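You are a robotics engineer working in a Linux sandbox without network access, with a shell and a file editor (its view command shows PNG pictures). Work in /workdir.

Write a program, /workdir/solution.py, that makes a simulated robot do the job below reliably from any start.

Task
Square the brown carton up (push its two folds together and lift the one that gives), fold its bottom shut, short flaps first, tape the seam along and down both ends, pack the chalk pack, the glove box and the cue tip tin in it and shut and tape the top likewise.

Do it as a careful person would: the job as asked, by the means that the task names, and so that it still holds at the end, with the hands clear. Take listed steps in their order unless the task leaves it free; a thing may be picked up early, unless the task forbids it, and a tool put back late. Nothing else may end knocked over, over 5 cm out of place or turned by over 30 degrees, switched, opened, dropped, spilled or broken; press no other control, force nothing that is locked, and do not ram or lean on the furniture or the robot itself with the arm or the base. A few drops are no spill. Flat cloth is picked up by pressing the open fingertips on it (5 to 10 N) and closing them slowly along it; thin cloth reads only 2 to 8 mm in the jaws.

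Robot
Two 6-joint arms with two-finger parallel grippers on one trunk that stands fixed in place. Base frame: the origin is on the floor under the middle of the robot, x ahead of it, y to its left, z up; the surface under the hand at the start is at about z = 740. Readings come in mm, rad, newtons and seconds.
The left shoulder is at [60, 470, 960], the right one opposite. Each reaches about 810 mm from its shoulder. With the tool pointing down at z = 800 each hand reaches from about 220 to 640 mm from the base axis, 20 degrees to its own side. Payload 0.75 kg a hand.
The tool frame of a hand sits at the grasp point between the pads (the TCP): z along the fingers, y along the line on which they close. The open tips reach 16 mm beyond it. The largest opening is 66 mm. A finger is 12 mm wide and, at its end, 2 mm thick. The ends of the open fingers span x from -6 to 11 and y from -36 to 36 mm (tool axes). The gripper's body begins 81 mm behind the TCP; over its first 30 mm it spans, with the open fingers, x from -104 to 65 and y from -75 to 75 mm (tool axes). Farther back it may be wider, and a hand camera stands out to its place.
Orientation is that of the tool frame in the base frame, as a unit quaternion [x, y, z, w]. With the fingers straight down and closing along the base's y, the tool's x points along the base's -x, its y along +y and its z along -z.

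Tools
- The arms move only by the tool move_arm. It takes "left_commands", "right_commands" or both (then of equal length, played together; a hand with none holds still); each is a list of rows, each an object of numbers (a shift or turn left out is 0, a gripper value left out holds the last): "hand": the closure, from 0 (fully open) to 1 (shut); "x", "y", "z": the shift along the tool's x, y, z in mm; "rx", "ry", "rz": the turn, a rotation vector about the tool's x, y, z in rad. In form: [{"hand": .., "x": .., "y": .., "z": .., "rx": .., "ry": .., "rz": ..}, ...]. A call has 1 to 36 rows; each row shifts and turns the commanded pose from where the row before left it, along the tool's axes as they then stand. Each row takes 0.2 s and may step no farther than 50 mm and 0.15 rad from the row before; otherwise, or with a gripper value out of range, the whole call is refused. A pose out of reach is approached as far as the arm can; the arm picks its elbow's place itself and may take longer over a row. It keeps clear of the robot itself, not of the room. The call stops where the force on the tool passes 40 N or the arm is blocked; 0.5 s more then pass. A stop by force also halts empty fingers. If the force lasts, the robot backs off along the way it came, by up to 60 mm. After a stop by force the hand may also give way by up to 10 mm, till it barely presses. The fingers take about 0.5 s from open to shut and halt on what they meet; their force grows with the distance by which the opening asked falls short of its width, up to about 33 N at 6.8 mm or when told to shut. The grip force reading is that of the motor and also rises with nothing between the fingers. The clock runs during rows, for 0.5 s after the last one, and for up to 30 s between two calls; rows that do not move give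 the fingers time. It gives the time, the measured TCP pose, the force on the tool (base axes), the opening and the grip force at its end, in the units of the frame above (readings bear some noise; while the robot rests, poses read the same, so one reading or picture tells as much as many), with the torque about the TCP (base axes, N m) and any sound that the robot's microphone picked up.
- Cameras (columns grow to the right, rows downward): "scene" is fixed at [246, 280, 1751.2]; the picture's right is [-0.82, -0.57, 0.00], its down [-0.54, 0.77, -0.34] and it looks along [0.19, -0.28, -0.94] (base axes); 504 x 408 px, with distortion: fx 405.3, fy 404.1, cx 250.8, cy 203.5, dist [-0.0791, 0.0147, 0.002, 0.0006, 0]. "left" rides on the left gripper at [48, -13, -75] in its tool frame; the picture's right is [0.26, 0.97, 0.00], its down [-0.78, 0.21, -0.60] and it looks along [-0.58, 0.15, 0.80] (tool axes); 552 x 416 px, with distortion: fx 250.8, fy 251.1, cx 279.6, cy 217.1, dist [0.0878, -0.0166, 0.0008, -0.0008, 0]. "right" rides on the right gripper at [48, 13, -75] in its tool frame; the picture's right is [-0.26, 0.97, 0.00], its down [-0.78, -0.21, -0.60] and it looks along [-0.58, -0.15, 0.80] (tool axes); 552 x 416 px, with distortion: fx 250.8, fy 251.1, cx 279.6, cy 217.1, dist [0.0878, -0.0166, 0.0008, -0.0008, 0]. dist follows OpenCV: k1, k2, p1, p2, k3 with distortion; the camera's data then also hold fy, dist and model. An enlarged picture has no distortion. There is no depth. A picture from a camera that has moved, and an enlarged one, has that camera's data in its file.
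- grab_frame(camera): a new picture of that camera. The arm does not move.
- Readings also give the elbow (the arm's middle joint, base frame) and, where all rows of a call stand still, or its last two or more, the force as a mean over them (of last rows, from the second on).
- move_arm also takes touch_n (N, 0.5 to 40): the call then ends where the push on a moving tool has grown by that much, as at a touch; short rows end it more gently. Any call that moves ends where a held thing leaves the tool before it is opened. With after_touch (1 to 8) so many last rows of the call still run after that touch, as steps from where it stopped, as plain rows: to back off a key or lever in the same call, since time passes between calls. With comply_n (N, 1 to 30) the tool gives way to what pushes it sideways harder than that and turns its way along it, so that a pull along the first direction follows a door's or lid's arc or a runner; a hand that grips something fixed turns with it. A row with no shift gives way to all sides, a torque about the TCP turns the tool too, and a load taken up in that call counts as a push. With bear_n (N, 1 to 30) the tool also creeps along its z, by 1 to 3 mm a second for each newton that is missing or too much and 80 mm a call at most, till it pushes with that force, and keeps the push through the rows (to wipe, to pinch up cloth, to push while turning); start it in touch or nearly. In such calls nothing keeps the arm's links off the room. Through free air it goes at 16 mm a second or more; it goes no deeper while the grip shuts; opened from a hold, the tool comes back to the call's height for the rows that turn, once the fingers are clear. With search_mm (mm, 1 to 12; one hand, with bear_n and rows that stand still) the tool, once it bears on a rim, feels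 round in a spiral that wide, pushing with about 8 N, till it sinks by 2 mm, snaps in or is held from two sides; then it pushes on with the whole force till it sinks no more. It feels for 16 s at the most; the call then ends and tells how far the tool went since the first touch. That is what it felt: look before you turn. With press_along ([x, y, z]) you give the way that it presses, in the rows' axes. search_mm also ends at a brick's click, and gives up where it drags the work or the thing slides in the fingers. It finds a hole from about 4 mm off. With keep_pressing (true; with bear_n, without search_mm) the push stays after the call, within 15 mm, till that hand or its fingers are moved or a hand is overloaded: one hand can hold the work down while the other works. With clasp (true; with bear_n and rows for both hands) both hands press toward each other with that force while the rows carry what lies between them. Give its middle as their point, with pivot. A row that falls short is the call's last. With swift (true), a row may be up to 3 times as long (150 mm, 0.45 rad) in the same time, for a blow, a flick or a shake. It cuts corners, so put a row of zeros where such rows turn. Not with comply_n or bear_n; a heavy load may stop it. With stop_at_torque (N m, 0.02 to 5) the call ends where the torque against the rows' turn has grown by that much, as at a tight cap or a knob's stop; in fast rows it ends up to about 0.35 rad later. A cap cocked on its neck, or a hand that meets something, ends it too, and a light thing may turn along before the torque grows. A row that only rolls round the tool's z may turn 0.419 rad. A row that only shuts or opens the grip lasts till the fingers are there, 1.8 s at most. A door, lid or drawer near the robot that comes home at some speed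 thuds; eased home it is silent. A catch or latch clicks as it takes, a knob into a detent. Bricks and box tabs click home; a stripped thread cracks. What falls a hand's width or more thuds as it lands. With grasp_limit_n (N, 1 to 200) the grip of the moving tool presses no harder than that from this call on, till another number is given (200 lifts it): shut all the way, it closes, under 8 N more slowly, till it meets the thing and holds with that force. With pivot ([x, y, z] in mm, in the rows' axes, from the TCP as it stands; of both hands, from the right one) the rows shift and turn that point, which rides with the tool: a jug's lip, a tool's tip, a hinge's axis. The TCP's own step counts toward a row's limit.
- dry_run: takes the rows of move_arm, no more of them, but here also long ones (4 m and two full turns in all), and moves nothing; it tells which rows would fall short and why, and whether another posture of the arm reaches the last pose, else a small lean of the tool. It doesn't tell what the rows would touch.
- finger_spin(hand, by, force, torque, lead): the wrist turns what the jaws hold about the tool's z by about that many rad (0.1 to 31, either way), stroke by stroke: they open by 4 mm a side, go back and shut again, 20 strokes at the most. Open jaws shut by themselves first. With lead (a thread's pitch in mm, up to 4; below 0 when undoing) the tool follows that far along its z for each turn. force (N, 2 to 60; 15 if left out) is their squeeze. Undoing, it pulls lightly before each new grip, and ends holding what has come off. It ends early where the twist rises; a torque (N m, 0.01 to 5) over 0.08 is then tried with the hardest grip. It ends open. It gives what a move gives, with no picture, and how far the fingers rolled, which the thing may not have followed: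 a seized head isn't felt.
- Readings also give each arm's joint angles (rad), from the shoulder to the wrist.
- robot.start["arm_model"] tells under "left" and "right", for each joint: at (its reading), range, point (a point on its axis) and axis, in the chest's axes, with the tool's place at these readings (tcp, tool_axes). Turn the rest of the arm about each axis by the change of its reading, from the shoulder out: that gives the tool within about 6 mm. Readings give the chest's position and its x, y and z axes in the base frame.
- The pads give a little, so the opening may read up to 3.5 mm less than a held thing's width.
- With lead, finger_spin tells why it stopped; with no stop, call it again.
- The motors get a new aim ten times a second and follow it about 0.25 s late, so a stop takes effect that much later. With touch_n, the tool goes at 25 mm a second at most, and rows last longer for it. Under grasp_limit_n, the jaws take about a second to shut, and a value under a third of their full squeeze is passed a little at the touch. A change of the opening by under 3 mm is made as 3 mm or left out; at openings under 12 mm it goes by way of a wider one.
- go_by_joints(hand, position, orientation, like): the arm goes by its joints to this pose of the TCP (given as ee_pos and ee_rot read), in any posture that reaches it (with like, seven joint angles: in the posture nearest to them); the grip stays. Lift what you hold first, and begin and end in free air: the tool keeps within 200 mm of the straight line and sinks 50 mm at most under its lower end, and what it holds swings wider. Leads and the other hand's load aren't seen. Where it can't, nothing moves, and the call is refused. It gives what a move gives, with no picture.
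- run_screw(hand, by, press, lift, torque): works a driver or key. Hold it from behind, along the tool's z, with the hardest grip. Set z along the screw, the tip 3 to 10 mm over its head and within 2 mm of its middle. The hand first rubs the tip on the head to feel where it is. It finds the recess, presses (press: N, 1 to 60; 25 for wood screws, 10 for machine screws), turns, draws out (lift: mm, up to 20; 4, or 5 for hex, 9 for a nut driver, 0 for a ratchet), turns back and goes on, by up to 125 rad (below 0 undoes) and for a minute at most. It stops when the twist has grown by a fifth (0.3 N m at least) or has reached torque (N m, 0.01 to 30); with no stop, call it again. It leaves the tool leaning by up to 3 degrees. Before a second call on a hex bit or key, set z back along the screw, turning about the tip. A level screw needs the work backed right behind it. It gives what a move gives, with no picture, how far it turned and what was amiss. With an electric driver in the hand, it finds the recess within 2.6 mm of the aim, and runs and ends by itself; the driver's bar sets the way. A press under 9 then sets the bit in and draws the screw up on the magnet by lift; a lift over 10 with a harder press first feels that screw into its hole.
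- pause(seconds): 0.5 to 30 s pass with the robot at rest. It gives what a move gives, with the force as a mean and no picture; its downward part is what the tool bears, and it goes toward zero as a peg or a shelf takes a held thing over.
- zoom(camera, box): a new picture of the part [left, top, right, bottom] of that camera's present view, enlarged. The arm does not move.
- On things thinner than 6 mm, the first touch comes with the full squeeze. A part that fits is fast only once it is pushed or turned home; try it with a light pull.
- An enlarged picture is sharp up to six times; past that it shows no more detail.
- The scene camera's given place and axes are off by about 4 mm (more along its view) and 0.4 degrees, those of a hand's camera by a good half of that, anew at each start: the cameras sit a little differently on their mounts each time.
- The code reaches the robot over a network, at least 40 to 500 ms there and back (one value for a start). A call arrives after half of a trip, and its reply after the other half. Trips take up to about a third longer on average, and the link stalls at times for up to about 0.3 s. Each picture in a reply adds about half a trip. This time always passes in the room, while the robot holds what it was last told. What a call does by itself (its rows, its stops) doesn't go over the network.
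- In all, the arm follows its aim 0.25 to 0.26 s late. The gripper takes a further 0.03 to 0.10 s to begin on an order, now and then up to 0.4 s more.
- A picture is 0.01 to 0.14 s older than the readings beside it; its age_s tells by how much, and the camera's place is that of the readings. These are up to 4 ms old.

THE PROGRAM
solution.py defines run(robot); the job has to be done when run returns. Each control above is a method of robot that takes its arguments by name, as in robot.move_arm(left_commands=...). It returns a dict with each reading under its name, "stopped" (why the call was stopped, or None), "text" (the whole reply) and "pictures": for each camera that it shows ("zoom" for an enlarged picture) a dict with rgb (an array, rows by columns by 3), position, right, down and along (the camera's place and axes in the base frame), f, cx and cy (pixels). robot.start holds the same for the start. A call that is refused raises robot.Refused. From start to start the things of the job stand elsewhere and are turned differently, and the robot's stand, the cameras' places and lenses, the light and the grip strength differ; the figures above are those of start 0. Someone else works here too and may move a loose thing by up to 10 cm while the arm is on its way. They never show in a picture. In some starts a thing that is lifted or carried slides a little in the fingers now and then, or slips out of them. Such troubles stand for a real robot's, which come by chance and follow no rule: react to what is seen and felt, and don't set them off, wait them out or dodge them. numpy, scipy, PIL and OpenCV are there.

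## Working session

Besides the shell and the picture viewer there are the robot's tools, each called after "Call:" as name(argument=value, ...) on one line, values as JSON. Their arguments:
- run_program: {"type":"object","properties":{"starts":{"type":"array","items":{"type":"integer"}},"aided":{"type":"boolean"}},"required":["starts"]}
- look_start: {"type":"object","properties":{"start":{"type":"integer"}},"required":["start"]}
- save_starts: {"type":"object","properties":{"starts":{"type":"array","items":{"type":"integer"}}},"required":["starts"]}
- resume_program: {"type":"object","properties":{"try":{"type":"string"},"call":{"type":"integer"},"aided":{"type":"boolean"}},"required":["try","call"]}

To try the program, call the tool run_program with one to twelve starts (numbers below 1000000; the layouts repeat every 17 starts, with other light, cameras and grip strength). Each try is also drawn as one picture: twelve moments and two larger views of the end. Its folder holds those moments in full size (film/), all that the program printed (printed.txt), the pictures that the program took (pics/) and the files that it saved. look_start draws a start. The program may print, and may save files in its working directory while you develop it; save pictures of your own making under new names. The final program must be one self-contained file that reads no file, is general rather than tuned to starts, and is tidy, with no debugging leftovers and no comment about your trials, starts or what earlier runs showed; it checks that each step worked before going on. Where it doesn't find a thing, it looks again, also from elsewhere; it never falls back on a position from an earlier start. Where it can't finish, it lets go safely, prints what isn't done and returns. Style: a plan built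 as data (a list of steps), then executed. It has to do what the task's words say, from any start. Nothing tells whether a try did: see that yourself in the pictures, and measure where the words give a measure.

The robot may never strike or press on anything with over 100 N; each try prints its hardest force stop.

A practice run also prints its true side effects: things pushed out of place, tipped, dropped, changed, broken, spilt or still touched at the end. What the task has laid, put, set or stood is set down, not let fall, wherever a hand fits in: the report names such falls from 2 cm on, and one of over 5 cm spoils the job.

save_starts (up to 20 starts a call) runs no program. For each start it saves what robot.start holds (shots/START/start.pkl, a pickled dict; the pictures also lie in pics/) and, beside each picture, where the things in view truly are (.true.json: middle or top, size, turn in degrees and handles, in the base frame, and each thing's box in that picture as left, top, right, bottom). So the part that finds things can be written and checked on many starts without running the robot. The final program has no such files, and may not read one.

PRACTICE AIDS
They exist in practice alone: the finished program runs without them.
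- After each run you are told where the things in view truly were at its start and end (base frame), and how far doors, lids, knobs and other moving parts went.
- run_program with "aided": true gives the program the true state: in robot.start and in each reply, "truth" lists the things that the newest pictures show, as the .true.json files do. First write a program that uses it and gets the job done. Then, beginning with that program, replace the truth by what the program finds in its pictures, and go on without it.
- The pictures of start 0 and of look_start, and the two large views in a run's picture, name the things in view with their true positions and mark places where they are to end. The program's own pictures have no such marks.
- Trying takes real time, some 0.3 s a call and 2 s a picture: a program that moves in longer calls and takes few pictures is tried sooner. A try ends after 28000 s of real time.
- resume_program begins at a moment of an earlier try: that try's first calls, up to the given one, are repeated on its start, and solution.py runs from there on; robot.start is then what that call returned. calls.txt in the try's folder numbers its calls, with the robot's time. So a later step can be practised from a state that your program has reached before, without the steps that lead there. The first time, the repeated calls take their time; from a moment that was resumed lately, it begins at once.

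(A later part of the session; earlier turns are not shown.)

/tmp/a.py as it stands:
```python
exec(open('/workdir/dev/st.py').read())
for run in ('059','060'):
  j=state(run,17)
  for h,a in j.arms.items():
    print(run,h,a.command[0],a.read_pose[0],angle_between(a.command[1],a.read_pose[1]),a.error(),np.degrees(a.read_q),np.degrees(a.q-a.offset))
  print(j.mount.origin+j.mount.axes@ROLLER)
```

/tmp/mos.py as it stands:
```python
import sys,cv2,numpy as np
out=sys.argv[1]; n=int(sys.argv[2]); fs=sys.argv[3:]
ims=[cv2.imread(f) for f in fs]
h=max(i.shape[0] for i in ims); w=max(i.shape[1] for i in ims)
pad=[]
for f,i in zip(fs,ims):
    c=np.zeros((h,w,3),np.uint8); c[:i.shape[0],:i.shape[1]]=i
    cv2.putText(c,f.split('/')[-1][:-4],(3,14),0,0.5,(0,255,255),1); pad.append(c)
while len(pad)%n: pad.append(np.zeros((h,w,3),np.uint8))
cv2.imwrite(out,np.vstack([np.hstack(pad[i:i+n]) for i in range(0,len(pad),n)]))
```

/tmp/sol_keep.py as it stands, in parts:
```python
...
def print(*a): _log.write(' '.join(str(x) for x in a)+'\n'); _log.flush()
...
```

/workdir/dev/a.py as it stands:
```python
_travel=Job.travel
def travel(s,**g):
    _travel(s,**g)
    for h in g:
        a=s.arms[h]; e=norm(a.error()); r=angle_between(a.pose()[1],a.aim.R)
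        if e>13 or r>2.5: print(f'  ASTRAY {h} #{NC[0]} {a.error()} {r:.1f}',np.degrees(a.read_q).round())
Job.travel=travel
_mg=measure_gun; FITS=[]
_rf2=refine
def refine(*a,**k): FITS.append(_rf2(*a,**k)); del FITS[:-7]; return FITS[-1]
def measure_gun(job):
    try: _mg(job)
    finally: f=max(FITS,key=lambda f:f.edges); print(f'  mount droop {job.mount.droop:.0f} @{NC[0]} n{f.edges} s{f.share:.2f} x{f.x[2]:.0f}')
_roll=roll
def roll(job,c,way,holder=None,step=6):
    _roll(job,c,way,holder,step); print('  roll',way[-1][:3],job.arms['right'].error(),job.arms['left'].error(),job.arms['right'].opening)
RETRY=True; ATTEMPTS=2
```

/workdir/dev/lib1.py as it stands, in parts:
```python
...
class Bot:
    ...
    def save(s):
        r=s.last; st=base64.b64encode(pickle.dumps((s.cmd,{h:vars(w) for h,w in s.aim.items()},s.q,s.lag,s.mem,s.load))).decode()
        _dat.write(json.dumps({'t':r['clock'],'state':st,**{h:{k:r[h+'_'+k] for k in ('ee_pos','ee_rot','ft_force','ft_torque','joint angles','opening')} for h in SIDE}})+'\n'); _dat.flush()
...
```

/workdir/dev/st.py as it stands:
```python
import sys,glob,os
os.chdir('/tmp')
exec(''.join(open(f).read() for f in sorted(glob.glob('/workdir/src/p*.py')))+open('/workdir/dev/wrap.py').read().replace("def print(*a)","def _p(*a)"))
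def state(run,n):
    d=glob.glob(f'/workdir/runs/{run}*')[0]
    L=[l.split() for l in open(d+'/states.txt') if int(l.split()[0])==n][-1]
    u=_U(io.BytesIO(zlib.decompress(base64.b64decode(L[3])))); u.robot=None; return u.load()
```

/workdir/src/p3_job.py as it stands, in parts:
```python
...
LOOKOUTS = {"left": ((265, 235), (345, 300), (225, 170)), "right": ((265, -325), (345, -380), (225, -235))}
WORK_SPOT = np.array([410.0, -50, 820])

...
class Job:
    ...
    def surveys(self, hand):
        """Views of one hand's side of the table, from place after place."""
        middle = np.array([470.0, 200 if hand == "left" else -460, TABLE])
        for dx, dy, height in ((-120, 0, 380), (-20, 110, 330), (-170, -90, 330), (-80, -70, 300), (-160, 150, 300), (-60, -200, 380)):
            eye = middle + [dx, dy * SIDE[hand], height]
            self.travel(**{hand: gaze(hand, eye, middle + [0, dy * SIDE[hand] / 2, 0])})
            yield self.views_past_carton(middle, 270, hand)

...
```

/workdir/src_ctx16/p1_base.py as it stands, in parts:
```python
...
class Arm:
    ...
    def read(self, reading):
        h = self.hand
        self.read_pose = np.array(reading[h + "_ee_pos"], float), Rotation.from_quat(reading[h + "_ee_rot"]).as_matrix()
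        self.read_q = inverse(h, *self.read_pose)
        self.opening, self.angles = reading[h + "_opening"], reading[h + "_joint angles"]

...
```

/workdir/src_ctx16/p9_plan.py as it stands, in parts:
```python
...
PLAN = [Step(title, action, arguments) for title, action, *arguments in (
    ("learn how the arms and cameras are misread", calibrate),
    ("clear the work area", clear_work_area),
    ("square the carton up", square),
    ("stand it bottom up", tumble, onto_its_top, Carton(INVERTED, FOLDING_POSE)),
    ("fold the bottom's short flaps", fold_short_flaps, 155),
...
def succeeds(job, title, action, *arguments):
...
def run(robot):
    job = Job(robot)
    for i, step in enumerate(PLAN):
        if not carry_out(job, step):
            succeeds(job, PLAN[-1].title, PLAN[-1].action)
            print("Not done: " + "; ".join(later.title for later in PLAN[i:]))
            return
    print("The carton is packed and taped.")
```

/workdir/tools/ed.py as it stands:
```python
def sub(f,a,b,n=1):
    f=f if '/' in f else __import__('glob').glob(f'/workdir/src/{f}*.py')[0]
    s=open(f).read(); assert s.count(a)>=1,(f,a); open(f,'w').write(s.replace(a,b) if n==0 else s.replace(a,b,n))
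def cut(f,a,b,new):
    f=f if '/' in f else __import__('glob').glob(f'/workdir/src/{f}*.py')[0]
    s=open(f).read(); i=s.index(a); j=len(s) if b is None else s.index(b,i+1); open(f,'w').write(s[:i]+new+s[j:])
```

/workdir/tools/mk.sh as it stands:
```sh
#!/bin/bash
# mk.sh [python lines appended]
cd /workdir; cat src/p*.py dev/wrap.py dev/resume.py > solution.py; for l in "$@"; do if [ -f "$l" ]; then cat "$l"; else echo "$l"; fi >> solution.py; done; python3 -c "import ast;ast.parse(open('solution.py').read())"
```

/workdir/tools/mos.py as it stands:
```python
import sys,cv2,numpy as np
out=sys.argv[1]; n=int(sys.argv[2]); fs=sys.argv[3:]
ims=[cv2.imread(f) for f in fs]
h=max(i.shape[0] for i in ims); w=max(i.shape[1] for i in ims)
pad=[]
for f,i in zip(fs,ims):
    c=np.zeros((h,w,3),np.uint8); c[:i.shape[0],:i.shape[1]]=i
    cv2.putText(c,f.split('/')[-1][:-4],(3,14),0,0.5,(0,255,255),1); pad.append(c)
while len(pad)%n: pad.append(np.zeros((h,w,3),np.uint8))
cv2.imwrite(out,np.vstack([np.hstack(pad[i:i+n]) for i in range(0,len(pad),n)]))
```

View /workdir/runs/099_start78/film.png

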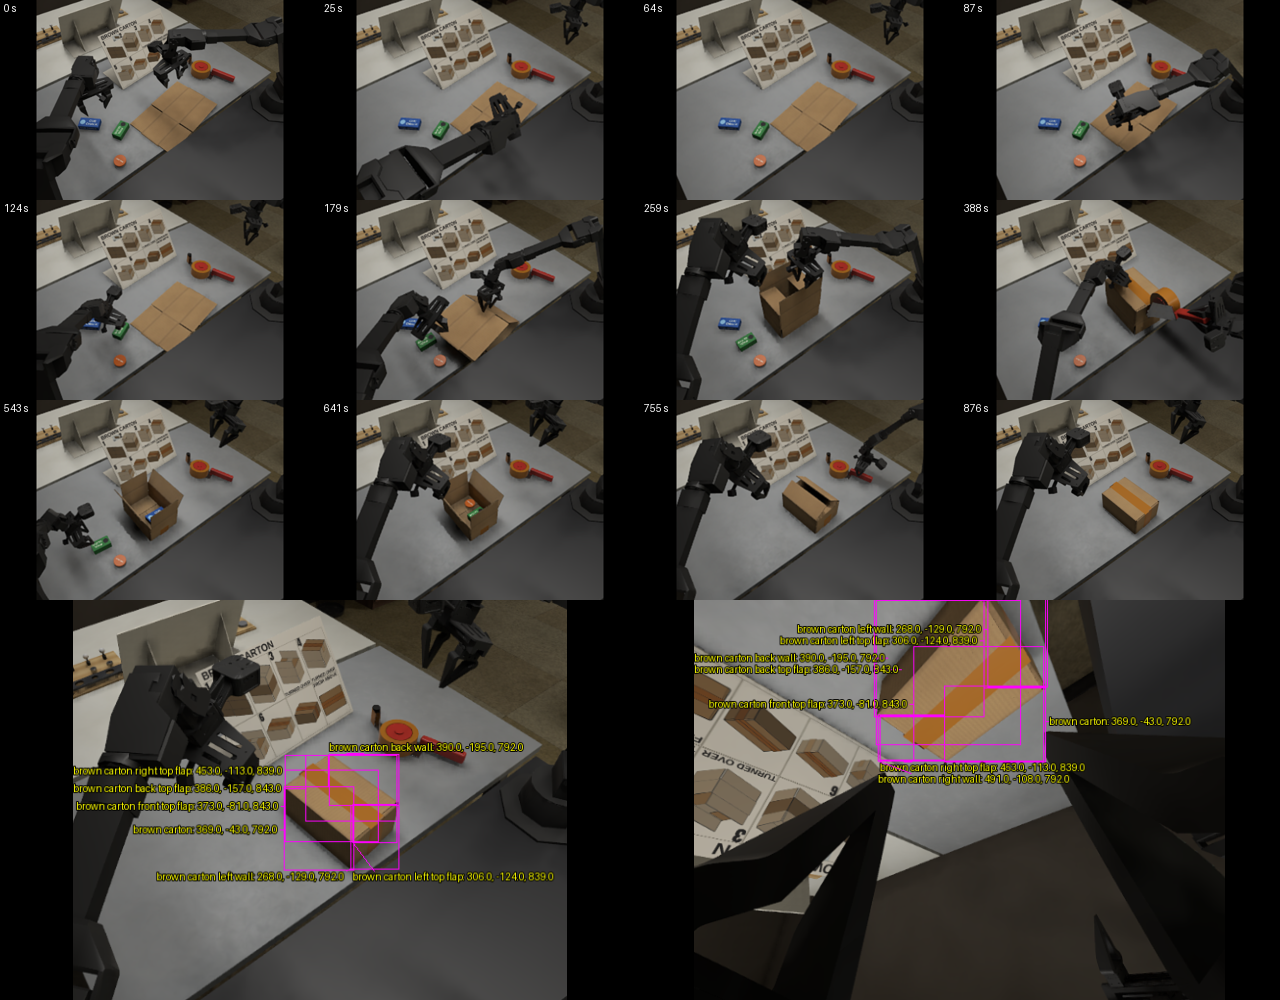

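```bash
cd /workdir; grep -n -A22 "== 16" runs/099_start78/log.txt | cut -c1-170; grep -A8 "== 18" runs/099_start78/log.txt | cut -c1-120; ls runs/099_start78/pics | tail -n 30 | grep png | tr '\n' ' '; cat tools/pic.py
```

```text
92:== 16 tape the top t=735 #411
93-  carton #414 [ 376.9 -117.1    5.7   87.5   52.8   88.    50.3   88. ] n242 s0.98 d1.2  err [-0.8  4.3  0.7]  bB=90 fB=90 lB=90 bt=53 ft=52 lt=90 rt=89 bW=92 lW=88 cu
94-  tape gun #417 [ 458.5 -443.3   19.2] m2126 err [0.5 7.7 1.2] 
95-  tape gun #420 [ 457.4 -445.8   19.5] m2024 err [-0.6  5.2  1.5] 
96-  mount droop 79 @432 n79 s0.93 x0
97-  carton #435 [ 376.  -116.9    6.1   87.2   51.3   88.    51.5   88. ] n136 s0.91 d0.8  err [-1.7  4.5  1.1]  bB=90 fB=90 lB=90 rB=90 bt=53 ft=52 lt=90 rt=89 bW=92 lW
98-  roll (134, -40, 15) [ 1.4  1.6 -1.2] [-4.  -0.2 -3.4] 21.8
99-  SOUND heard 794.4 rip, rip, rip, rip
100-  roll (65, 12, 38) [-0.5  0.9 -2.8] [-3.7 -0.1 -3.7] 23.0
101-  SOUND heard 806.5 rip, rip, rip, rip
102-  roll (-70, 12, 44) [-0.1  2.4 -2. ] [ 1.7 -0.5 -1.9] 23.0
103-  SOUND heard 817.4 rip, rip
104-  roll (-126, -44, 55) [-0.4  0.8 -4.1] [0.5 0.1 0.9] 23.7
105-  SOUND heard 821.3 snap, rip, snap, rip, snap
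106-  roll (-126, -44, 33) [-3.3  6.1 -2.2] [0.5 0.2 0.9] 24.1
107-  roll (-155, 30, 40) [ 2.   1.7 -3.1] [0.4 0.3 0.8] 23.0
108-== 17 lay the tape gun down t=831 #447
109-  tape gun #457 [ 459.3 -442.9   19.3] m2275 err [0.3 7.1 1.3] 
110-== 18 check the top's tape t=859 #457
111-  carton #461 [ 375.5 -114.1    5.8   87.5   90.    90.    90.    90. ] n270 s0.93 d1.2  err [-0.2  5.3  0.8]  bB=90 fB=90 lB=90 rB=90 bt=90 ft=90 lt=90 rt=90 bW=92 l
112-== 19 have the tape gun back in its place t=867 #465
113-  tape gun #468 [ 459.7 -442.7   19.1] m2120 err [0.7 7.3 1.1] 
114-== 20 take the hands clear t=872 #468
== 18 check the top's tape t=859 #457
  carton #461 [ 375.5 -114.1    5.8   87.5   90.    90.    90.    90. ] n270 s0.93 d1.2  err [-0.2  5.3  0.8]  bB=90 fB=
== 19 have the tape gun back in its place t=867 #465
  tape gun #468 [ 459.7 -442.7   19.1] m2120 err [0.7 7.3 1.1] 
== 20 take the hands clear t=872 #468
== end t=876 #469
470_zoom.png 471_right.png 481_right.png 483_zoom.png 484_left.png 507_zoom.png 508_right.png 510_zoom.png 511_left.png 512_right.png 514_zoom.png 515_left.png 516_right.png 518_zoom.png 519_right.png import sys,glob,json,subprocess
# pic.py RUN/START cols call...   -> /tmp/m.png with the pictures of these calls
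def pics(run):
    d='/workdir/runs/'+run.replace('/','_start')
    V=[json.loads(l) for l in open(d+'/views.txt')]
    num=lambda f:int(f.split('/')[-1].split('_')[0])
    P=[p for p in sorted(glob.glob(d+'/pics/*.png'),key=num) if num(p)][-len(V):]
    return {v[0]:(p,v) for v,p in zip(V,P)}
if __name__=='__main__':
    L=[]; D=pics(sys.argv[1])
    for a in sys.argv[3:]:
        if ':' in a: D=pics(a.split(':')[0]); a=a.split(':')[1]
        L.append(D[int(a)][0])
    subprocess.run(['python3','/workdir/tools/mos.py','/tmp/m.png',sys.argv[2]]+L)
```

```bash
cd /workdir; python3 - <<'E'
from PIL import Image
d='runs/099_start78/pics/'
a=[Image.open(d+f) for f in ('514_zoom.png','515_left.png','516_right.png')]
W=sum(i.width for i in a); H=max(i.height for i in a)
m=Image.new('RGB',(W,H)); x=0
for i in a: m.paste(i,(x,0)); x+=i.width
m.save('/tmp/m.png'); print(m.size)
E
```

```text
(1608, 416)
```

View /tmp/m.png

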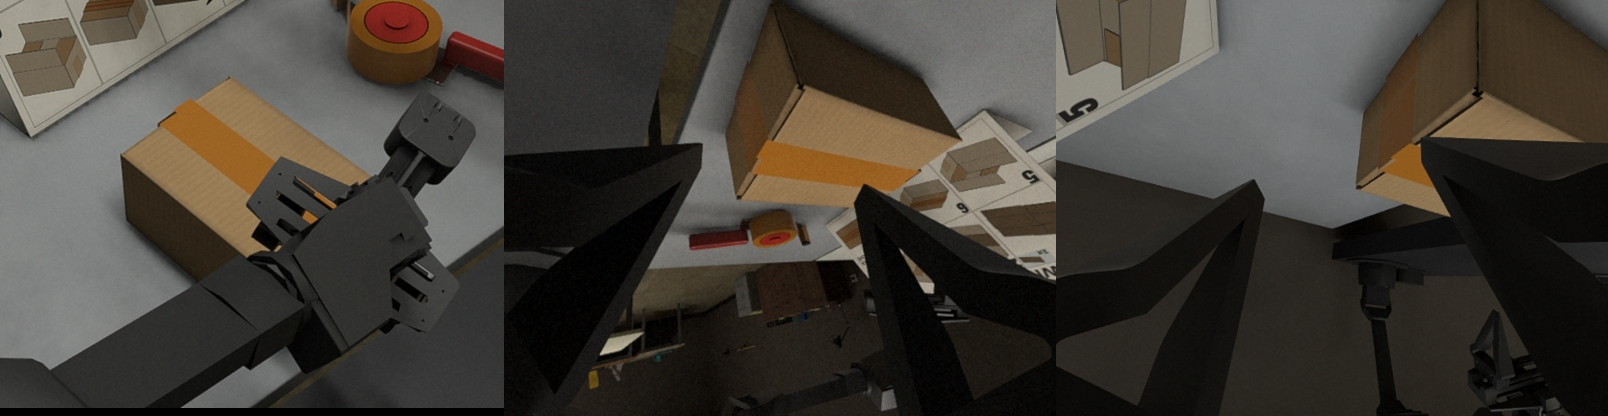

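```bash
cd /workdir; cat src/p6_carton.py; cat src/p4_steps.py
```

```text
# ---------------------------------------------------------------- squaring and turning the carton

FOLDING_POSE = np.array([410.0, -30, 90])
TAPING_POSE = {INVERTED: np.array([362.0, -126, -2]), UPRIGHT: np.array([372.0, -120, 5])}

# The carton's skew, the fingers' lean and opening, their push sideways and down.
BENDING_PAST_SQUARE = ((98, -10, 24, 3, 14), (100, -10, 35, 3, 14), (102, -10, 46, 3, 13), (112, 8, 46, 1.5, 10),
                       (124, 18, 46, 0.5, 7), (135, 20, 46, 0, 6))
BACK_TO_SQUARE = ((120, 20, 46, 0, 3), (105, 20, 46, 0, 2), (92, 20, 46, 0, 0))


def both(poses):
    """Turns a list of {hand: aim} into {hand: list of aims}."""
    return {hand: [pose[hand] for pose in poses] for hand in poses[0]}


def stopper(c, across, height, lean=24, push=ZERO):
    """The left fingertips, which stop the fold that stays on the table."""
    ahead, left = c.axes
    stretch = np.interp(norm(c.point(0, LENGTH / 2, 960) - shoulder("left")), [500, 560, 680], [-14, 0, 20])
    R = turn(-left * stretch) @ frame(leaning(-left, lean), -ahead)
    return Aim(c.point(0, across, TABLE + height), R, push, 1, np.array([0, -2, 16.0]))


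def lifter(c, skew, push=ZERO):
    """The right fingers, a little apart: the lower tip meets the flat fold, later the corner nests between both."""
    ahead, left = c.axes
    lean, opening = np.interp(skew, [20, 85], [25, 40]), 24
    top = opening * min(1 / cos(lean), cos(lean) + sin(lean) * cos(skew) / sin(max(skew, 1)))
    nested = np.clip((skew - 20) / 50, 0, 1)
    at = np.array([2, opening / 2 - top * cos(lean), 16 - top * sin(lean) * nested])
    fold = c.point(0, -LENGTH / 2 - WIDTH * cos(skew), TABLE + BOARD + WIDTH * sin(skew))
    outside = (Z - left * (1 + cos(skew))) * BOARD * nested
    return Aim(fold + outside, frame(leaning(left, lean), -ahead), push, closure_for(opening), at)


def presser(c, skew, lean, opening, side, down):
    """The right hand's upper fingertip on the uppermost wall, the other clear of the corner, which would pinch it."""
    ahead, left = c.axes
    p = c.point(0, 22 - LENGTH / 2 - WIDTH * cos(skew), TABLE + 2 * BOARD + WIDTH * sin(skew))
    return Aim(p, frame(leaning(left, lean), -ahead), left * side - Z * down, closure_for(opening), np.array([2, opening / 2, 16]))


def squeeze(c, skew, rise=0.0, effort=1.0):
    """Both hands pushing the folds together along the carton's diagonal."""
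    left = c.axes[1]
    line = unit(stopper(c, 110, BOARD).p - lifter(c, skew).p) * np.interp(skew, [10, 20, 45, 70], [15, 12, 7, 5]) * effort
    return {"left": stopper(c, 110, 0, 24 + skew / 5, -left * (line @ left) * min(1, (100 - skew) / 30) - Z),
            "right": lifter(c, skew, line - Z * np.interp(skew, [45, 88], [0, 11])).but(Z * rise)}


def spare_span(job):
    """How much farther apart the two hands are than they should be."""
    left, right = job.arms.values()
    return norm(left.aim.p + left.error() - right.aim.p - right.error()) - norm(left.aim.p - right.aim.p)


def pop_open(job, height):
    """Pushes the folds together, the free one at the seam between its two layers, and lifts it; True if it gives."""
    c = job.approach_carton(lambda c: {"left": stopper(c, 122, 60), "right": lifter(c, c.skew).but(Z * 55 - c.axes[1] * 15)})
    left, arm = c.axes[1], job.arms["right"]
    aim, rise = lifter(c, c.skew).but(-left * 9), 0.0
    if c.skew < 10:
        job.move((12, 4), 1, left=stopper(c, 120, 0), right=[aim, replace(aim, p=aim.p * [1, 1, 0] + Z * TABLE, push=-Z * 3)])
        wanted = arm.aim.p[2] + arm.error()[2] + height + WIDTH * (sin(c.skew) - sin(2))
        rise = wanted - aim.p[2]
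        for near in (3, 6):
            job.move(3, 1, left=stopper(c, 118 - near, 0, push=-Z), right=aim.but(left * near + Z * rise))
            rise += wanted - arm.aim.p[2] - arm.error()[2]
    else:
        job.move(12, left=stopper(c, 120, 0), right=aim)
    job.move(4, 1, **both([squeeze(c, c.skew, rise, 0.2), squeeze(c, c.skew, rise)]))
    path = [squeeze(c, skew, rise) for skew in (c.skew, 6, 10, 15, 20, 30, 40) if skew >= c.skew]
    if spare_span(job) > -15:
        job.move(9, 1, **both(path))
        if abs(spare_span(job)) < 12:
            return True
        job.move(12, **both(path[::-1] + [squeeze(c, c.skew, rise, 0.1)]))
    job.withdraw()
    return False


def clear_work_area(job):
    make_ready(job, ITEMS)
    put_gun(job, gun_aside)


def square(job):
    """Opens the flat carton and bends it past square, so that it springs back to square."""
    if abs(job.locate_carton().skew - 90) < 5:
        return
    if gun_room(job, job.things[GUN]) < GUN_ROOM / 2 or any(in_the_way(job, name, job.things[name]) for name in ITEMS):
        clear_work_area(job)
    if not any(pop_open(job, height) for height in (8, 10, 6.5, 9)):
        raise Setback("the fold does not give")
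    c = job.carton
    left = c.axes[1]
    job.move(9, **both([squeeze(c, skew) for skew in (50, 60, 70, 80, 88) if skew > min(c.skew, 85)]))
    job.move(25, left=[stopper(c, 125, 40, 40), stopper(c, 170, 150, 30), stopper(c, 220, 200, 20)])
    job.move(10, right=[lifter(c, 96, left * 3.5 - Z * 14)] + [presser(c, *stage) for stage in BENDING_PAST_SQUARE])
    job.wait(12)
    job.move((15, 15, 10, 25), right=[presser(c, *stage) for stage in BACK_TO_SQUARE] + [backed(presser(c, 90, 20, 46, 0, 0), 90)])
    job.carton = replace(c, skew=90.0)
    if abs(job.locate_carton().skew - 90) > 5:
        raise Setback(f"the carton stands at {job.carton.skew:.0f} degrees")


@dataclass
class Tumble:
    """A turn of the carton, clasped between the two left fingertips and the shut right ones."""
    start: np.ndarray
    end: np.ndarray
    half: float
    above: float
    roll: float
    angle: float
    tilts: tuple
    height: object

    def hands(self, t, gap=0.0, push=0.0, lift=0.0):
        x, y, yaw = self.start + (self.end - self.start) * t
        swivel = turn(Z * yaw)
        R = swivel @ turn(Y * self.angle * t)
        middle = np.array([x, y, TABLE + self.height(t) + lift])
        tilt = np.interp(t, np.linspace(0, 1, len(self.tilts)), self.tilts)
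        return {hand: Aim(middle + R @ [0, s * (self.half + gap), self.above],
                          R @ turn(Y * self.roll) @ turn(X * s * tilt) @ frame(-s * Y, -Z),
                          -s * push * R[:, 1], 0.1 if hand == "left" else 1, Z * 16) for hand, s in SIDE.items()}

    def hovers(self):
        return self.hands(0, 45, lift=50)

    def perform(self, job, push=10):
        job.move((25, 8, 8), **both([self.hands(0, 22), self.hands(0), self.hands(0, push=push)]))
        job.move(20, **both([self.hands(t, push=push, lift=12) for t in np.linspace(0, 1, int(abs(self.angle) / 7) + 2)]))
        job.move((5, 8, 10, 35), **both([self.hands(1, push=push, lift=-2), self.hands(1, lift=-2), self.hands(1, 25),
                                         self.hands(1, 70, lift=60)]))


def onto_its_top(c):
    return Tumble(c.pose, FOLDING_POSE - [0, 0, 90], LENGTH / 2 + BOARD, 15, 10, 90, (12, 6, 0),
                  lambda t: 127 * sin(90 * t) + 78.5 * cos(90 * t))


def onto_its_bottom(c):
    return Tumble(np.array([*c.pose[:2], wrap(c.pose[2], 180)]), PACKING_POSE, WIDTH / 2 + BOARD, 0, 180, -180, (4, 7, 8, 8, 10, 17),
                  lambda t: max(114 * sin(180 * t) + depth * cos(180 * t) for depth in (MIDDLE[INVERTED], -MIDDLE[UPRIGHT])))


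def tumble(job, plan, result):
    """Clasps the carton between both hands and turns it over into the stance of `result`."""
    job.locate_carton()
    before = job.approach_carton(lambda c: plan(c).hovers())
    plan(before).perform(job)
    try:
        job.carton = result
        if job.locate_carton().stance == UPRIGHT and shows_taped_seam(job, replace(before, pose=job.carton.pose)):
            raise Setback("the carton has not turned over")
    except Setback:
        job.carton = before
        raise


def stands_at(c, pose, tolerance):
    return norm(c.pose[:2] - pose[:2]) < tolerance and abs(wrap(c.pose[2] - pose[2], 180)) < tolerance / 3


def carry(job, pose, tolerance):
    """Lifts the standing carton over to a pose by its long walls, unless it is near enough."""
    def plan(c):
        return Tumble(facing(c, X).pose, pose, WIDTH / 2 + BOARD, 5, 0, 0, (14,), lambda t: MIDDLE[c.stance])

    for _ in range(3):
        job.carton = facing(job.locate_carton(), X)
        if stands_at(job.carton, pose, tolerance):
            return
        plan(job.approach_carton(lambda c: plan(c).hovers())).perform(job)
        job.carton = replace(job.carton, pose=pose)
    raise Setback("the carton does not come to its place")


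def swing_path(c, pose, side, sense, lean):
    """The aims of a hand that pinches a long flap (side -1 or 1) and draws the carton round to a pose."""
    angle = c.flaps[1 + side]
    path = []
    for t in np.linspace(0, 1, int(abs(pose[2] - c.pose[2]) / 7) + 2):
        now = replace(c, pose=c.pose + (pose - c.pose) * t)
        ahead, left = now.axes
        up = Z * cos(angle) - left * side * sin(angle)
        path.append(Aim(now.point(0, side * (WIDTH + BOARD) / 2, c.crease) + up * 57,
                        frame(ahead * sin(lean) - up * cos(lean), ahead * sense)))
    return path


def best_swing(job, c, pose):
    """The hand, the carton's pose at the end and the path of the easiest swing."""
    targets = [np.array([*pose[:2], pose[2] + half]) for half in range(-720, 721, 180) if abs(pose[2] + half - c.pose[2]) < 130]

    def rated(hand, target, side, sense, lean):
        path = swing_path(c, target, side, sense, lean)
        ease = job.arms[hand].ease([backed(path[0], 55)] + path + [backed(path[-1], 55)])
        return min(ease, 10) - abs(target[2] - c.pose[2]) / 100 - abs(lean) / 20, hand, target, path

    options = (rated(*option) for option in product(SIDE, targets, (1, -1), (1, -1), (0, 22, -22)))
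    return max(options, key=lambda option: option[0])[1:]


def swing(job, pose, tolerance):
    """Draws the standing carton round to a pose by one of its long flaps, unless it is near enough."""
    for _ in range(4):
        c = job.locate_carton()
        if stands_at(c, pose, tolerance):
            return

        def hovers(c):
            hand, _, path = best_swing(job, c, pose)
            return {hand: backed(path[0], 55).but(grip=0.3)}

        hand, target, path = best_swing(job, job.approach_carton(hovers), pose)
        job.move(15, **{hand: path[0]})
        job.grip(hand, 1, 3, grasp_limit_n=200)
        job.move(12, **{hand: [aim.but(Z * 2) for aim in path[1:]]})
        job.grip(hand, 0.3, 3)
        job.move(20, **{hand: backed(path[-1], 55)})
        job.carton = replace(job.carton, pose=target)
    raise Setback("the carton does not come round")


# ---------------------------------------------------------------- flaps

def facing(c, direction):
    """The same carton with its heading reversed, if need be, so that it runs along a direction."""
    if c.axes[0] @ direction > 0:
        return c
    return replace(c, pose=np.array([*c.pose[:2], wrap(c.pose[2] + 180)]), flaps=c.flaps[2:] + c.flaps[:2])


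def on_flap(crease, out, angle, radius, off):
    """A point off a flap's outer face, and that face's normal."""
    normal = out * cos(angle) + Z * sin(angle)
    return crease + radius * (Z * cos(angle) - out * sin(angle)) + normal * (BOARD / 2 + off), normal


def short_flap_tips(c, angles, radius=45, off=0, effort=1):
    ahead, left = c.axes
    aims = {}
    for (hand, s), angle in zip(SIDE.items(), np.broadcast_to(angles, 2)):
        out = ahead * s
        p, normal = on_flap(c.point(s * (LENGTH + BOARD) / 2, -3, c.crease - LONG_CREASE + SHORT_CREASE), out, angle, radius, off)
        R = frame(leaning(-out, np.interp(angle, [0, 90, 140], [50, 25, 1])), -out) @ turn(Z * 55 * s)
        push = -normal * effort * np.interp(angle, [0, 50, 130, 155], [0, 3, 4.5, 7])
        aims[hand] = Aim(p, R, push, 1, np.array([np.interp(angle, [0, 60], [5, -5]), 0, 16]))
    return aims


def fold_short_flaps(job, farthest):
    """Bends both short flaps far into the carton, so that they spring back to level."""
    swing(job, FOLDING_POSE, 25)
    job.carton = facing(job.carton, Y)

    def start(c):
        return np.minimum([c.flaps[1], c.flaps[3]], 60) - 5

    c = job.approach_carton(lambda c: short_flap_tips(c, start(c), 55, 40))
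    job.move(12, **both([short_flap_tips(c, angles) for angles in np.linspace(start(c), farthest, 14)]))
    job.wait(5)
    job.move((15,) * 5 + (30,), **both([short_flap_tips(c, angle, effort=(angle - 80) / 100) for angle in np.linspace(145, 80, 5)]
                                       + [short_flap_tips(c, 45, 110, 60, 0)]))
    job.carton = replace(c, flaps=(c.flaps[0], 88, c.flaps[2], 88))
    if min(job.locate_carton().flaps[1::2]) < 68:
        raise Setback("a short flap still stands up")


def long_flap_tips(c, angles, radius=55, off=0, effort=1):
    aims = {}
    for (hand, s), angle in zip(SIDE.items(), np.broadcast_to(angles, 2)):
        out = c.axes[1] * s
        p, normal = on_flap(c.point(0, s * (WIDTH + BOARD) / 2, c.crease), out, angle, radius, off)
        R = frame(leaning(-out, np.interp(angle, [-30, 0, 90], [68, 63, 50])), -out)
        push = -normal * effort * np.interp(angle, [-30, 0, 50, 80, 92], [0, 1, 4, 6, 9])
        aims[hand] = Aim(p, R, push, 0.5, np.array([np.interp(angle, [0, 40], [5, -5]), 0, 16]))
    return aims


def fold_long_flaps(job):
    """Presses both long flaps down flat, so that they stay well over and one hand can shut them."""
    swing(job, TAPING_POSE[job.carton.stance], 12)
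    job.carton = facing(job.carton, X)

    def start(c):
        return np.array([c.flaps[2], c.flaps[0]]) - 5

    c = job.approach_carton(lambda c: long_flap_tips(c, start(c), 80, 45))
    first = np.linspace(start(c), max(start(c).max(), 10), 4)
    job.move(10, **both([long_flap_tips(c, angles) for angles in [*first, *np.linspace(first[-1], 92, 10)]]))
    job.wait(8)
    job.move((15, 15, 15, 30), **both([long_flap_tips(c, angle, effort=(angle - 50) / 60) for angle in (80, 65, 50)]
                                      + [long_flap_tips(c, 50, 70, 60, 0)]))
    job.carton = replace(c, flaps=(50, 88, 50, 88))
    if min(job.locate_carton().flaps[0::2]) < 44:
        raise Setback("a long flap springs back too far")


def spreading_tips(c, angle, lift=0.0):
    aims = {}
    for hand, s in SIDE.items():
        out = c.axes[1] * s
        p, normal = on_flap(c.point(0, s * (WIDTH + BOARD) / 2, c.crease), out, angle, 50, -BOARD)
        push = normal * np.interp(angle, [-60, -20, 0], [5, 3, 0])
        aims[hand] = Aim(p + Z * lift, frame(leaning(-out, 20), -out), push, 1, np.array([-6, 0, 14.0]))
    return aims


def spread_long_flaps(job):
    """Bends the long flaps outwards to make room for the hand."""
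    swing(job, PACKING_POSE, 25)
    job.carton = facing(job.carton, X)
    c = job.approach_carton(lambda c: spreading_tips(c, 16, 70))
    job.move((15, 8), **both([spreading_tips(c, angle) for angle in np.linspace(16, -64, 9)]))
    job.wait(5)
    job.move((12, 12, 25), **both([spreading_tips(c, -30), spreading_tips(c, -5), spreading_tips(c, -5, 80)]))
    job.carton = replace(c, flaps=(-30, c.flaps[1], -30, c.flaps[3]))
    if max(job.locate_carton().flaps[0::2]) > -14:
        raise Setback("a long flap does not stay spread")


# ---------------------------------------------------------------- calibration

def survey_postures(job, hand, count, random):
    """Varied, safe postures from which a hand's camera sees the flat carton, in a short order."""
    arm, target, found = job.arms[hand], job.carton_middle(), []
    for _ in range(20000):
        rise = random.uniform(38, 90)
        line = heading(random.uniform(0, 360)) * cos(rise) + Z * sin(rise)
        aim = camera_aim(hand, target + line * random.uniform(260, 400), target, random.uniform(0, 360))
        q = arm.joints_for(aim)
        points = job.hand_points(hand, q)
        if arm.margin(q) > 9 and q[2] < 2.7 and abs(q[3]) < 2.3 and (points[:, 1] * SIDE[hand]).min() > -160 \
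                and min(*rooms_left(points, TABLE + 60), elbow_room(hand, q)) > 30:
            found.append((q, aim))
            if len(found) == count:
                break
    q = arm.q
    while found:
        found.sort(key=lambda option: np.abs((option[0] - q) * [2, 2, 2, 1, 1, 0.6]).max())
        q, aim = found.pop(0)
        yield aim


def calibrate(job):
    """Looks at the flat carton from many sides to learn how far joints and cameras are misread."""
    random = np.random.default_rng(len(job.greys["left"]))
    aside = {hand: gaze(hand, np.array([260.0, 520 * s, 1120]), np.array([400, 380 * s, TABLE])) for hand, s in SIDE.items()}
    job.travel(**aside)
    job.view("scene")

    def overview():
        views = [job.view("scene")] + job.views(job.carton_middle(), 300, ())
        found = find_carton(views, job.carton)
        if not found:
            job.look_out()
            found = job.glance_at_carton()
            job.travel(**aside)
        if not found:
            raise Setback("the flat carton is not to be seen")
        return views[-1], found

    scene, job.carton = overview()
    shape = job.carton.shape()
    seen = [(scene, refine([scene], lambda x: job.carton.given(x).shape(), CARD, job.carton.numbers(),
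                           (10, 10, 5) + (0.01,) * 5).matches[0])]
    for hand in SIDE:
        own = []
        for aim in survey_postures(job, hand, 18, random):
            with suppress(Setback):
                job.travel(**{hand: aim})
                view = job.view(hand)
                match = edges_of(view, shape)
                own += [(view, match)] if match else []
        job.travel(**{hand: aside[hand]})
        if len(own) < 9:
            raise Setback(f"the {hand} camera saw too little of the carton")
        seen += own
    if norm(overview()[1].pose - job.carton.pose) > 3:
        raise Setback("the carton was moved during the survey")
    pose, trims, residual = fit_trims(*zip(*seen), job.carton)
    if residual > 0.7:
        raise Setback("the views of the carton disagree")
    job.carton.pose, job.trims = pose, trims
    for hand, arm in job.arms.items():
        arm.trim(np.radians(trims[hand][6:]))
```

```bash
cd /workdir; python3 - <<'E'
exec(open('tools/ed.py').read())
sub('p9','''            succeeds(job, PLAN[-1].title, PLAN[-1].action)
''','''            for closing in PLAN[-2:]:
                succeeds(job, closing.title, closing.action, *closing.arguments)
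''')
sub('p3','''        for dx, dy, height in ((-120, 0, 380), (-20, 110, 330), (-170, -90, 330), (-80, -70, 300), (-160, 150, 300), (-60, -200, 380)):
''','''        for dx, dy, height in SURVEYS:
''')
sub('p3','''WORK_SPOT =''','''SURVEYS = ((-120, 0, 380), (-20, 110, 330), (-170, -90, 330), (-60, -200, 380), (-80, -70, 300), (-160, 150, 300), (-20, -330, 380))
WORK_SPOT =''')
E
cat dev/draw.py | head -20; tools/mk.sh dev/a.py dev/draw.py "ATTEMPTS=3"
```

```text
_dn=draw
def draw(job,hand,name,path):
    _dn(job,hand,name,path); print('  DRAW',name,job.things[name],path[2].p,path[-2].p); show('d',[hand])
```

Call:
run_program(starts=[75,83,84,85,86,87,88,89,90,91,92,93], aided=true)

```text
start 75: the program ran to its end; ended at 901 s after 488 calls; force stops 0; side effects: none; picture: runs/100_start75/film.png
truly, at the start (base frame, mm): brown carton middle [344.0, -6.0, 742.0], turned -88.0 degrees; chalk pack middle [432.0, 296.0, 753.0], turned -161.0 degrees; brown carton inside top [300.0, -8.0, 818.0], turned -88.0 degrees; glove box middle [658.0, 180.0, 756.0], turned 106.0 degrees; cue tip tin middle [549.0, -10.0, 752.0], turned -177.0 degrees; brown carton back wall middle [350.0, -156.0, 751.0], turned to 178.0 degrees (shut 90.0, open 0.0); brown carton left wall middle [343.0, 29.0, 748.0], turned to 2.0 degrees (shut 90.0, open 0.0); brown carton front top flap middle [433.0, -3.0, 742.0], turned to 0.0 degrees (shut 90.0, open 0.0); brown carton back top flap middle [439.0, -152.0, 751.0], turned to 0.0 degrees (shut 90.0, open 0.0); brown carton left top flap middle [428.0, 32.0, 748.0], turned to 0.0 degrees (shut 90.0, open 0.0); brown carton front bottom flap middle [256.0, -9.0, 742.0], turned to 0.0 degrees (shut 90.0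, open 0.0); brown carton back bottom flap middle [261.0, -159.0, 751.0], turned to 0.0 degrees (shut 90.0, open 0.0); brown carton left bottom flap middle [258.0, 26.0, 748.0], turned to 0.0 degrees (shut 90.0, open 0.0); red tape gun middle [437.0, -422.0, 769.0], turned 0.0 degrees
truly, at the end (base frame, mm): brown carton middle [391.0, -187.0, 792.0], turned -173.0 degrees; brown carton front top flap middle [386.0, -149.0, 843.0], turned to 90.3 degrees (shut 90.0, open 0.0); brown carton right top flap middle [305.0, -118.0, 839.0], turned to 90.1 degrees (shut 90.0, open 0.0); brown carton back top flap middle [370.0, -73.0, 843.0], turned to 90.3 degrees (shut 90.0, open 0.0); brown carton left top flap middle [452.0, -104.0, 839.0], turned to 90.0 degrees (shut 90.0, open 0.0); brown carton right wall middle [267.0, -124.0, 792.0], turned to 87.4 degrees (shut 90.0, open 0.0); brown carton back wall middle [366.0, -35.0, 792.0], turned to 92.6 degrees (shut 90.0, open 0.0); brown carton right bottom flap middle [305.0, -118.0, 745.0], turned to 89.7 degrees (shut 90.0, open 0.0); brown carton left wall middle [489.0, -98.0, 792.0], turned to 87.4 degrees (shut 90.0, open 0.0)
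truly, parts that move: brown carton back wall turns from 90 (shut) to 0 (open) degrees: 178 at the start, 45 to 178 on the way, 92.6 at the end; brown carton left wall turns from 90 (shut) to 0 (open) degrees: 2 at the start, 2 to 135 on the way, 87.4 at the end; brown carton front top flap turns from 90 (shut) to 0 (open) degrees: 0 at the start, -48.8 to 90.3 on the way, 90.3 at the end; brown carton back top flap turns from 90 (shut) to 0 (open) degrees: 0 at the start, -44.8 to 90.3 on the way, 90.3 at the end; brown carton left top flap turns from 90 (shut) to 0 (open) degrees: 0 at the start, 0 to 150.7 on the way, 90 at the end; brown carton front bottom flap turns from 90 (shut) to 0 (open) degrees: 0 at the start, -0.9 to 90.3 on the way, 90 at the end; brown carton back bottom flap turns from 90 (shut) to 0 (open) degrees: 0 at the start, 0 to 90.3 on the way, 90 at the end; brown carton left bottom flap turns from 90 (shut) to 0 (open) degrees: 0 at the start, 0 to 149.6 on the way, 89.7 at the end

start 83: the program ran to its end; ended at 996 s after 485 calls; force stops 0; side effects: none; picture: runs/100_start83/film.png
truly, at the start (base frame, mm): brown carton middle [455.0, -55.0, 742.0], turned -90.0 degrees; chalk pack middle [643.0, 159.0, 753.0], turned -134.0 degrees; brown carton inside top [410.0, -55.0, 818.0], turned -90.0 degrees; glove box middle [472.0, 116.0, 756.0], turned -47.0 degrees; cue tip tin middle [387.0, 232.0, 752.0], turned -81.0 degrees; brown carton back bottom flap middle [366.0, -205.0, 751.0], turned to 0.0 degrees (shut 90.0, open 0.0); brown carton front bottom flap middle [366.0, -55.0, 742.0], turned to 0.0 degrees (shut 90.0, open 0.0); brown carton left bottom flap middle [370.0, -20.0, 748.0],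 turned to 0.0 degrees (shut 90.0, open 0.0); brown carton back wall middle [455.0, -205.0, 751.0], turned to 178.0 degrees (shut 90.0, open 0.0); brown carton left wall middle [455.0, -20.0, 748.0], turned to 2.0 degrees (shut 90.0, open 0.0); brown carton back top flap middle [544.0, -205.0, 751.0], turned to 0.0 degrees (shut 90.0, open 0.0); brown carton front top flap middle [544.0, -55.0, 742.0], turned to 0.0 degrees (shut 90.0, open 0.0); brown carton left top flap middle [540.0, -20.0, 748.0], turned to 0.0 degrees (shut 90.0, open 0.0); red tape gun middle [484.0, -463.0, 769.0], turned 5.0 degrees
truly, at the end (base frame, mm): brown carton middle [364.0, -34.0, 792.0], turned 7.0 degrees; brown carton back top flap middle [384.0, -148.0, 843.0], turned to 90.3 degrees (shut 90.0, open 0.0); brown carton left top flap middle [303.0, -118.0, 839.0], turned to 90.0 degrees (shut 90.0, open 0.0); brown carton front top flap middle [368.0, -72.0, 843.0], turned to 90.3 degrees (shut 90.0, open 0.0); brown carton back wall middle [389.0, -186.0, 792.0], turned to 92.5 degrees (shut 90.0, open 0.0); brown carton right top flap middle [450.0, -103.0, 839.0], turned to 90.0 degrees (shut 90.0, open 0.0); brown carton left wall middle [265.0, -124.0, 792.0], turned to 87.5 degrees (shut 90.0, open 0.0); brown carton right wall middle [487.0, -97.0, 792.0], turned to 87.5 degrees (shut 90.0, open 0.0)
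truly, parts that move: brown carton back bottom flap turns from 90 (shut) to 0 (open) degrees: 0 at the start, 0 to 90.3 on the way, 90 at the end; brown carton front bottom flap turns from 90 (shut) to 0 (open) degrees: 0 at the start, -1 to 90.4 on the way, 90 at the end; brown carton left bottom flap turns from 90 (shut) to 0 (open) degrees: 0 at the start, 0 to 150 on the way, 89.7 at the end; brown carton back wall turns from 90 (shut) to 0 (open) degrees: 178 at the start, 45 to 178 on the way, 92.5 at the end; brown carton left wall turns from 90 (shut) to 0 (open) degrees: 2 at the start, 2 to 135 on the way, 87.5 at the end; brown carton back top flap turns from 90 (shut) to 0 (open) degrees: 0 at the start, -46.6 to 90.3 on the way, 90.3 at the end; brown carton front top flap turns from 90 (shut) to 0 (open) degrees: 0 at the start, -48.1 to 90.3 on the way, 90.3 at the end; brown carton left top flap turns from 90 (shut) to 0 (open) degrees: 0 at the start, 0 to 150.8 on the way, 90 at the end

start 84: the program ran to its end; ended at 1012 s after 493 calls; force stops 0; side effects: none; picture: runs/100_start84/film.png
truly, at the start (base frame, mm): brown carton middle [413.0, -84.0, 742.0], turned -66.0 degrees; chalk pack middle [684.0, 148.0, 753.0], turned 124.0 degrees; brown carton inside top [372.0, -102.0, 818.0], turned -66.0 degrees; glove box middle [522.0, 268.0, 756.0], turned -144.0 degrees; cue tip tin middle [439.0, 147.0, 752.0], turned 125.0 degrees; brown carton back bottom flap middle [391.0, -257.0, 751.0], turned to 0.0 degrees (shut 90.0, open 0.0); brown carton front bottom flap middle [331.0, -119.0, 742.0], turned to 0.0 degrees (shut 90.0, open 0.0); brown carton back wall middle [473.0, -221.0, 751.0], turned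 to 178.0 degrees (shut 90.0, open 0.0); brown carton left bottom flap middle [321.0, -86.0, 748.0], turned to 0.0 degrees (shut 90.0, open 0.0); brown carton right bottom flap middle [409.0, -287.0, 744.0], turned to -0.0 degrees (shut 90.0, open 0.0); brown carton left wall middle [399.0, -52.0, 748.0], turned to 2.0 degrees (shut 90.0, open 0.0); brown carton right wall middle [487.0, -254.0, 744.0], turned to 2.0 degrees (shut 90.0, open 0.0); brown carton back top flap middle [554.0, -186.0, 751.0], turned to 0.0 degrees (shut 90.0, open 0.0); brown carton front top flap middle [494.0, -48.0, 742.0], turned to 0.0 degrees (shut 90.0, open 0.0); brown carton left top flap middle [476.0, -18.0, 748.0], turned to 0.0 degrees (shut 90.0, open 0.0); brown carton right top flap middle [565.0, -219.0, 744.0], turned to -0.0 degrees (shut 90.0, open 0.0)
truly, at the end (base frame, mm): brown carton middle [359.0, -39.0, 792.0], turned 6.0 degrees; brown carton back top flap middle [378.0, -153.0, 843.0], turned to 90.2 degrees (shut 90.0, open 0.0); brown carton left top flap middle [298.0, -122.0, 839.0], turned to 90.0 degrees (shut 90.0, open 0.0); brown carton front top flap middle [364.0, -77.0, 843.0], turned to 90.3 degrees (shut 90.0, open 0.0); brown carton back wall middle [383.0, -191.0, 792.0], turned to 92.5 degrees (shut 90.0, open 0.0); brown carton right top flap middle [444.0, -108.0, 839.0], turned to 90.2 degrees (shut 90.0, open 0.0); brown carton left wall middle [260.0, -128.0, 792.0], turned to 87.5 degrees (shut 90.0, open 0.0); brown carton back bottom flap middle [378.0, -153.0, 742.0], turned to 90.0 degrees (shut 90.0, open 0.0); brown carton right wall middle [482.0, -103.0, 792.0], turned to 87.5 degrees (shut 90.0, open 0.0)
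truly, parts that move: brown carton back bottom flap turns from 90 (shut) to 0 (open) degrees: 0 at the start, 0 to 90.3 on the way, 90 at the end; brown carton front bottom flap turns from 90 (shut) to 0 (open) degrees: 0 at the start, -1.8 to 90.3 on the way, 90 at the end; brown carton back wall turns from 90 (shut) to 0 (open) degrees: 178 at the start, 45 to 178 on the way, 92.5 at the end; brown carton left bottom flap turns from 90 (shut) to 0 (open) degrees: 0 at the start, 0 to 150 on the way, 89.7 at the end; brown carton right bottom flap turns from 90 (shut) to 0 (open) degrees: -0 at the start, -0 to 150.2 on the way, 89.7 at the end; brown carton left wall turns from 90 (shut) to 0 (open) degrees: 2 at the start, 2 to 135 on the way, 87.5 at the end; brown carton right wall turns from 90 (shut) to 0 (open) degrees: 2 at the start, 2 to 135 on the way, 87.5 at the end; brown carton back top flap turns from 90 (shut) to 0 (open) degrees: 0 at the start, -53.8 to 90.3 on the way, 90.2 at the end

start 85: the program ran to its end; ended at 907 s after 486 calls; force stops 0; side effects: none; picture: runs/100_start85/film.png
truly, at the start (base frame, mm): brown carton middle [453.0, -30.0, 742.0], turned -91.0 degrees; chalk pack middle [568.0, 331.0, 753.0], turned 122.0 degrees; brown carton inside top [408.0, -29.0, 818.0], turned -91.0 degrees; glove box middle [475.0, 191.0, 756.0], turned 31.0 degrees; cue tip tin middle [331.0, 147.0, 752.0], turned -173.0 degrees; brown carton left bottom flap middle [369.0, 7.0, 748.0], turned to 0.0 degrees (shut 90.0, open 0.0); brown carton front bottom flap middle [364.0, -28.0, 742.0], turned to 0.0 degrees (shut 90.0, open 0.0); brown carton left wall middle [454.0, 5.0, 748.0], turned to 2.0 degrees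 (shut 90.0, open 0.0); brown carton back bottom flap middle [361.0, -178.0, 751.0], turned to 0.0 degrees (shut 90.0, open 0.0); brown carton back wall middle [450.0, -180.0, 751.0], turned to 178.0 degrees (shut 90.0, open 0.0); brown carton left top flap middle [539.0, 3.0, 748.0], turned to 0.0 degrees (shut 90.0, open 0.0); brown carton front top flap middle [542.0, -32.0, 742.0], turned to 0.0 degrees (shut 90.0, open 0.0); brown carton back top flap middle [539.0, -182.0, 751.0], turned to 0.0 degrees (shut 90.0, open 0.0); leaflet middle [754.0, -110.0, 873.0], turned -95.0 degrees
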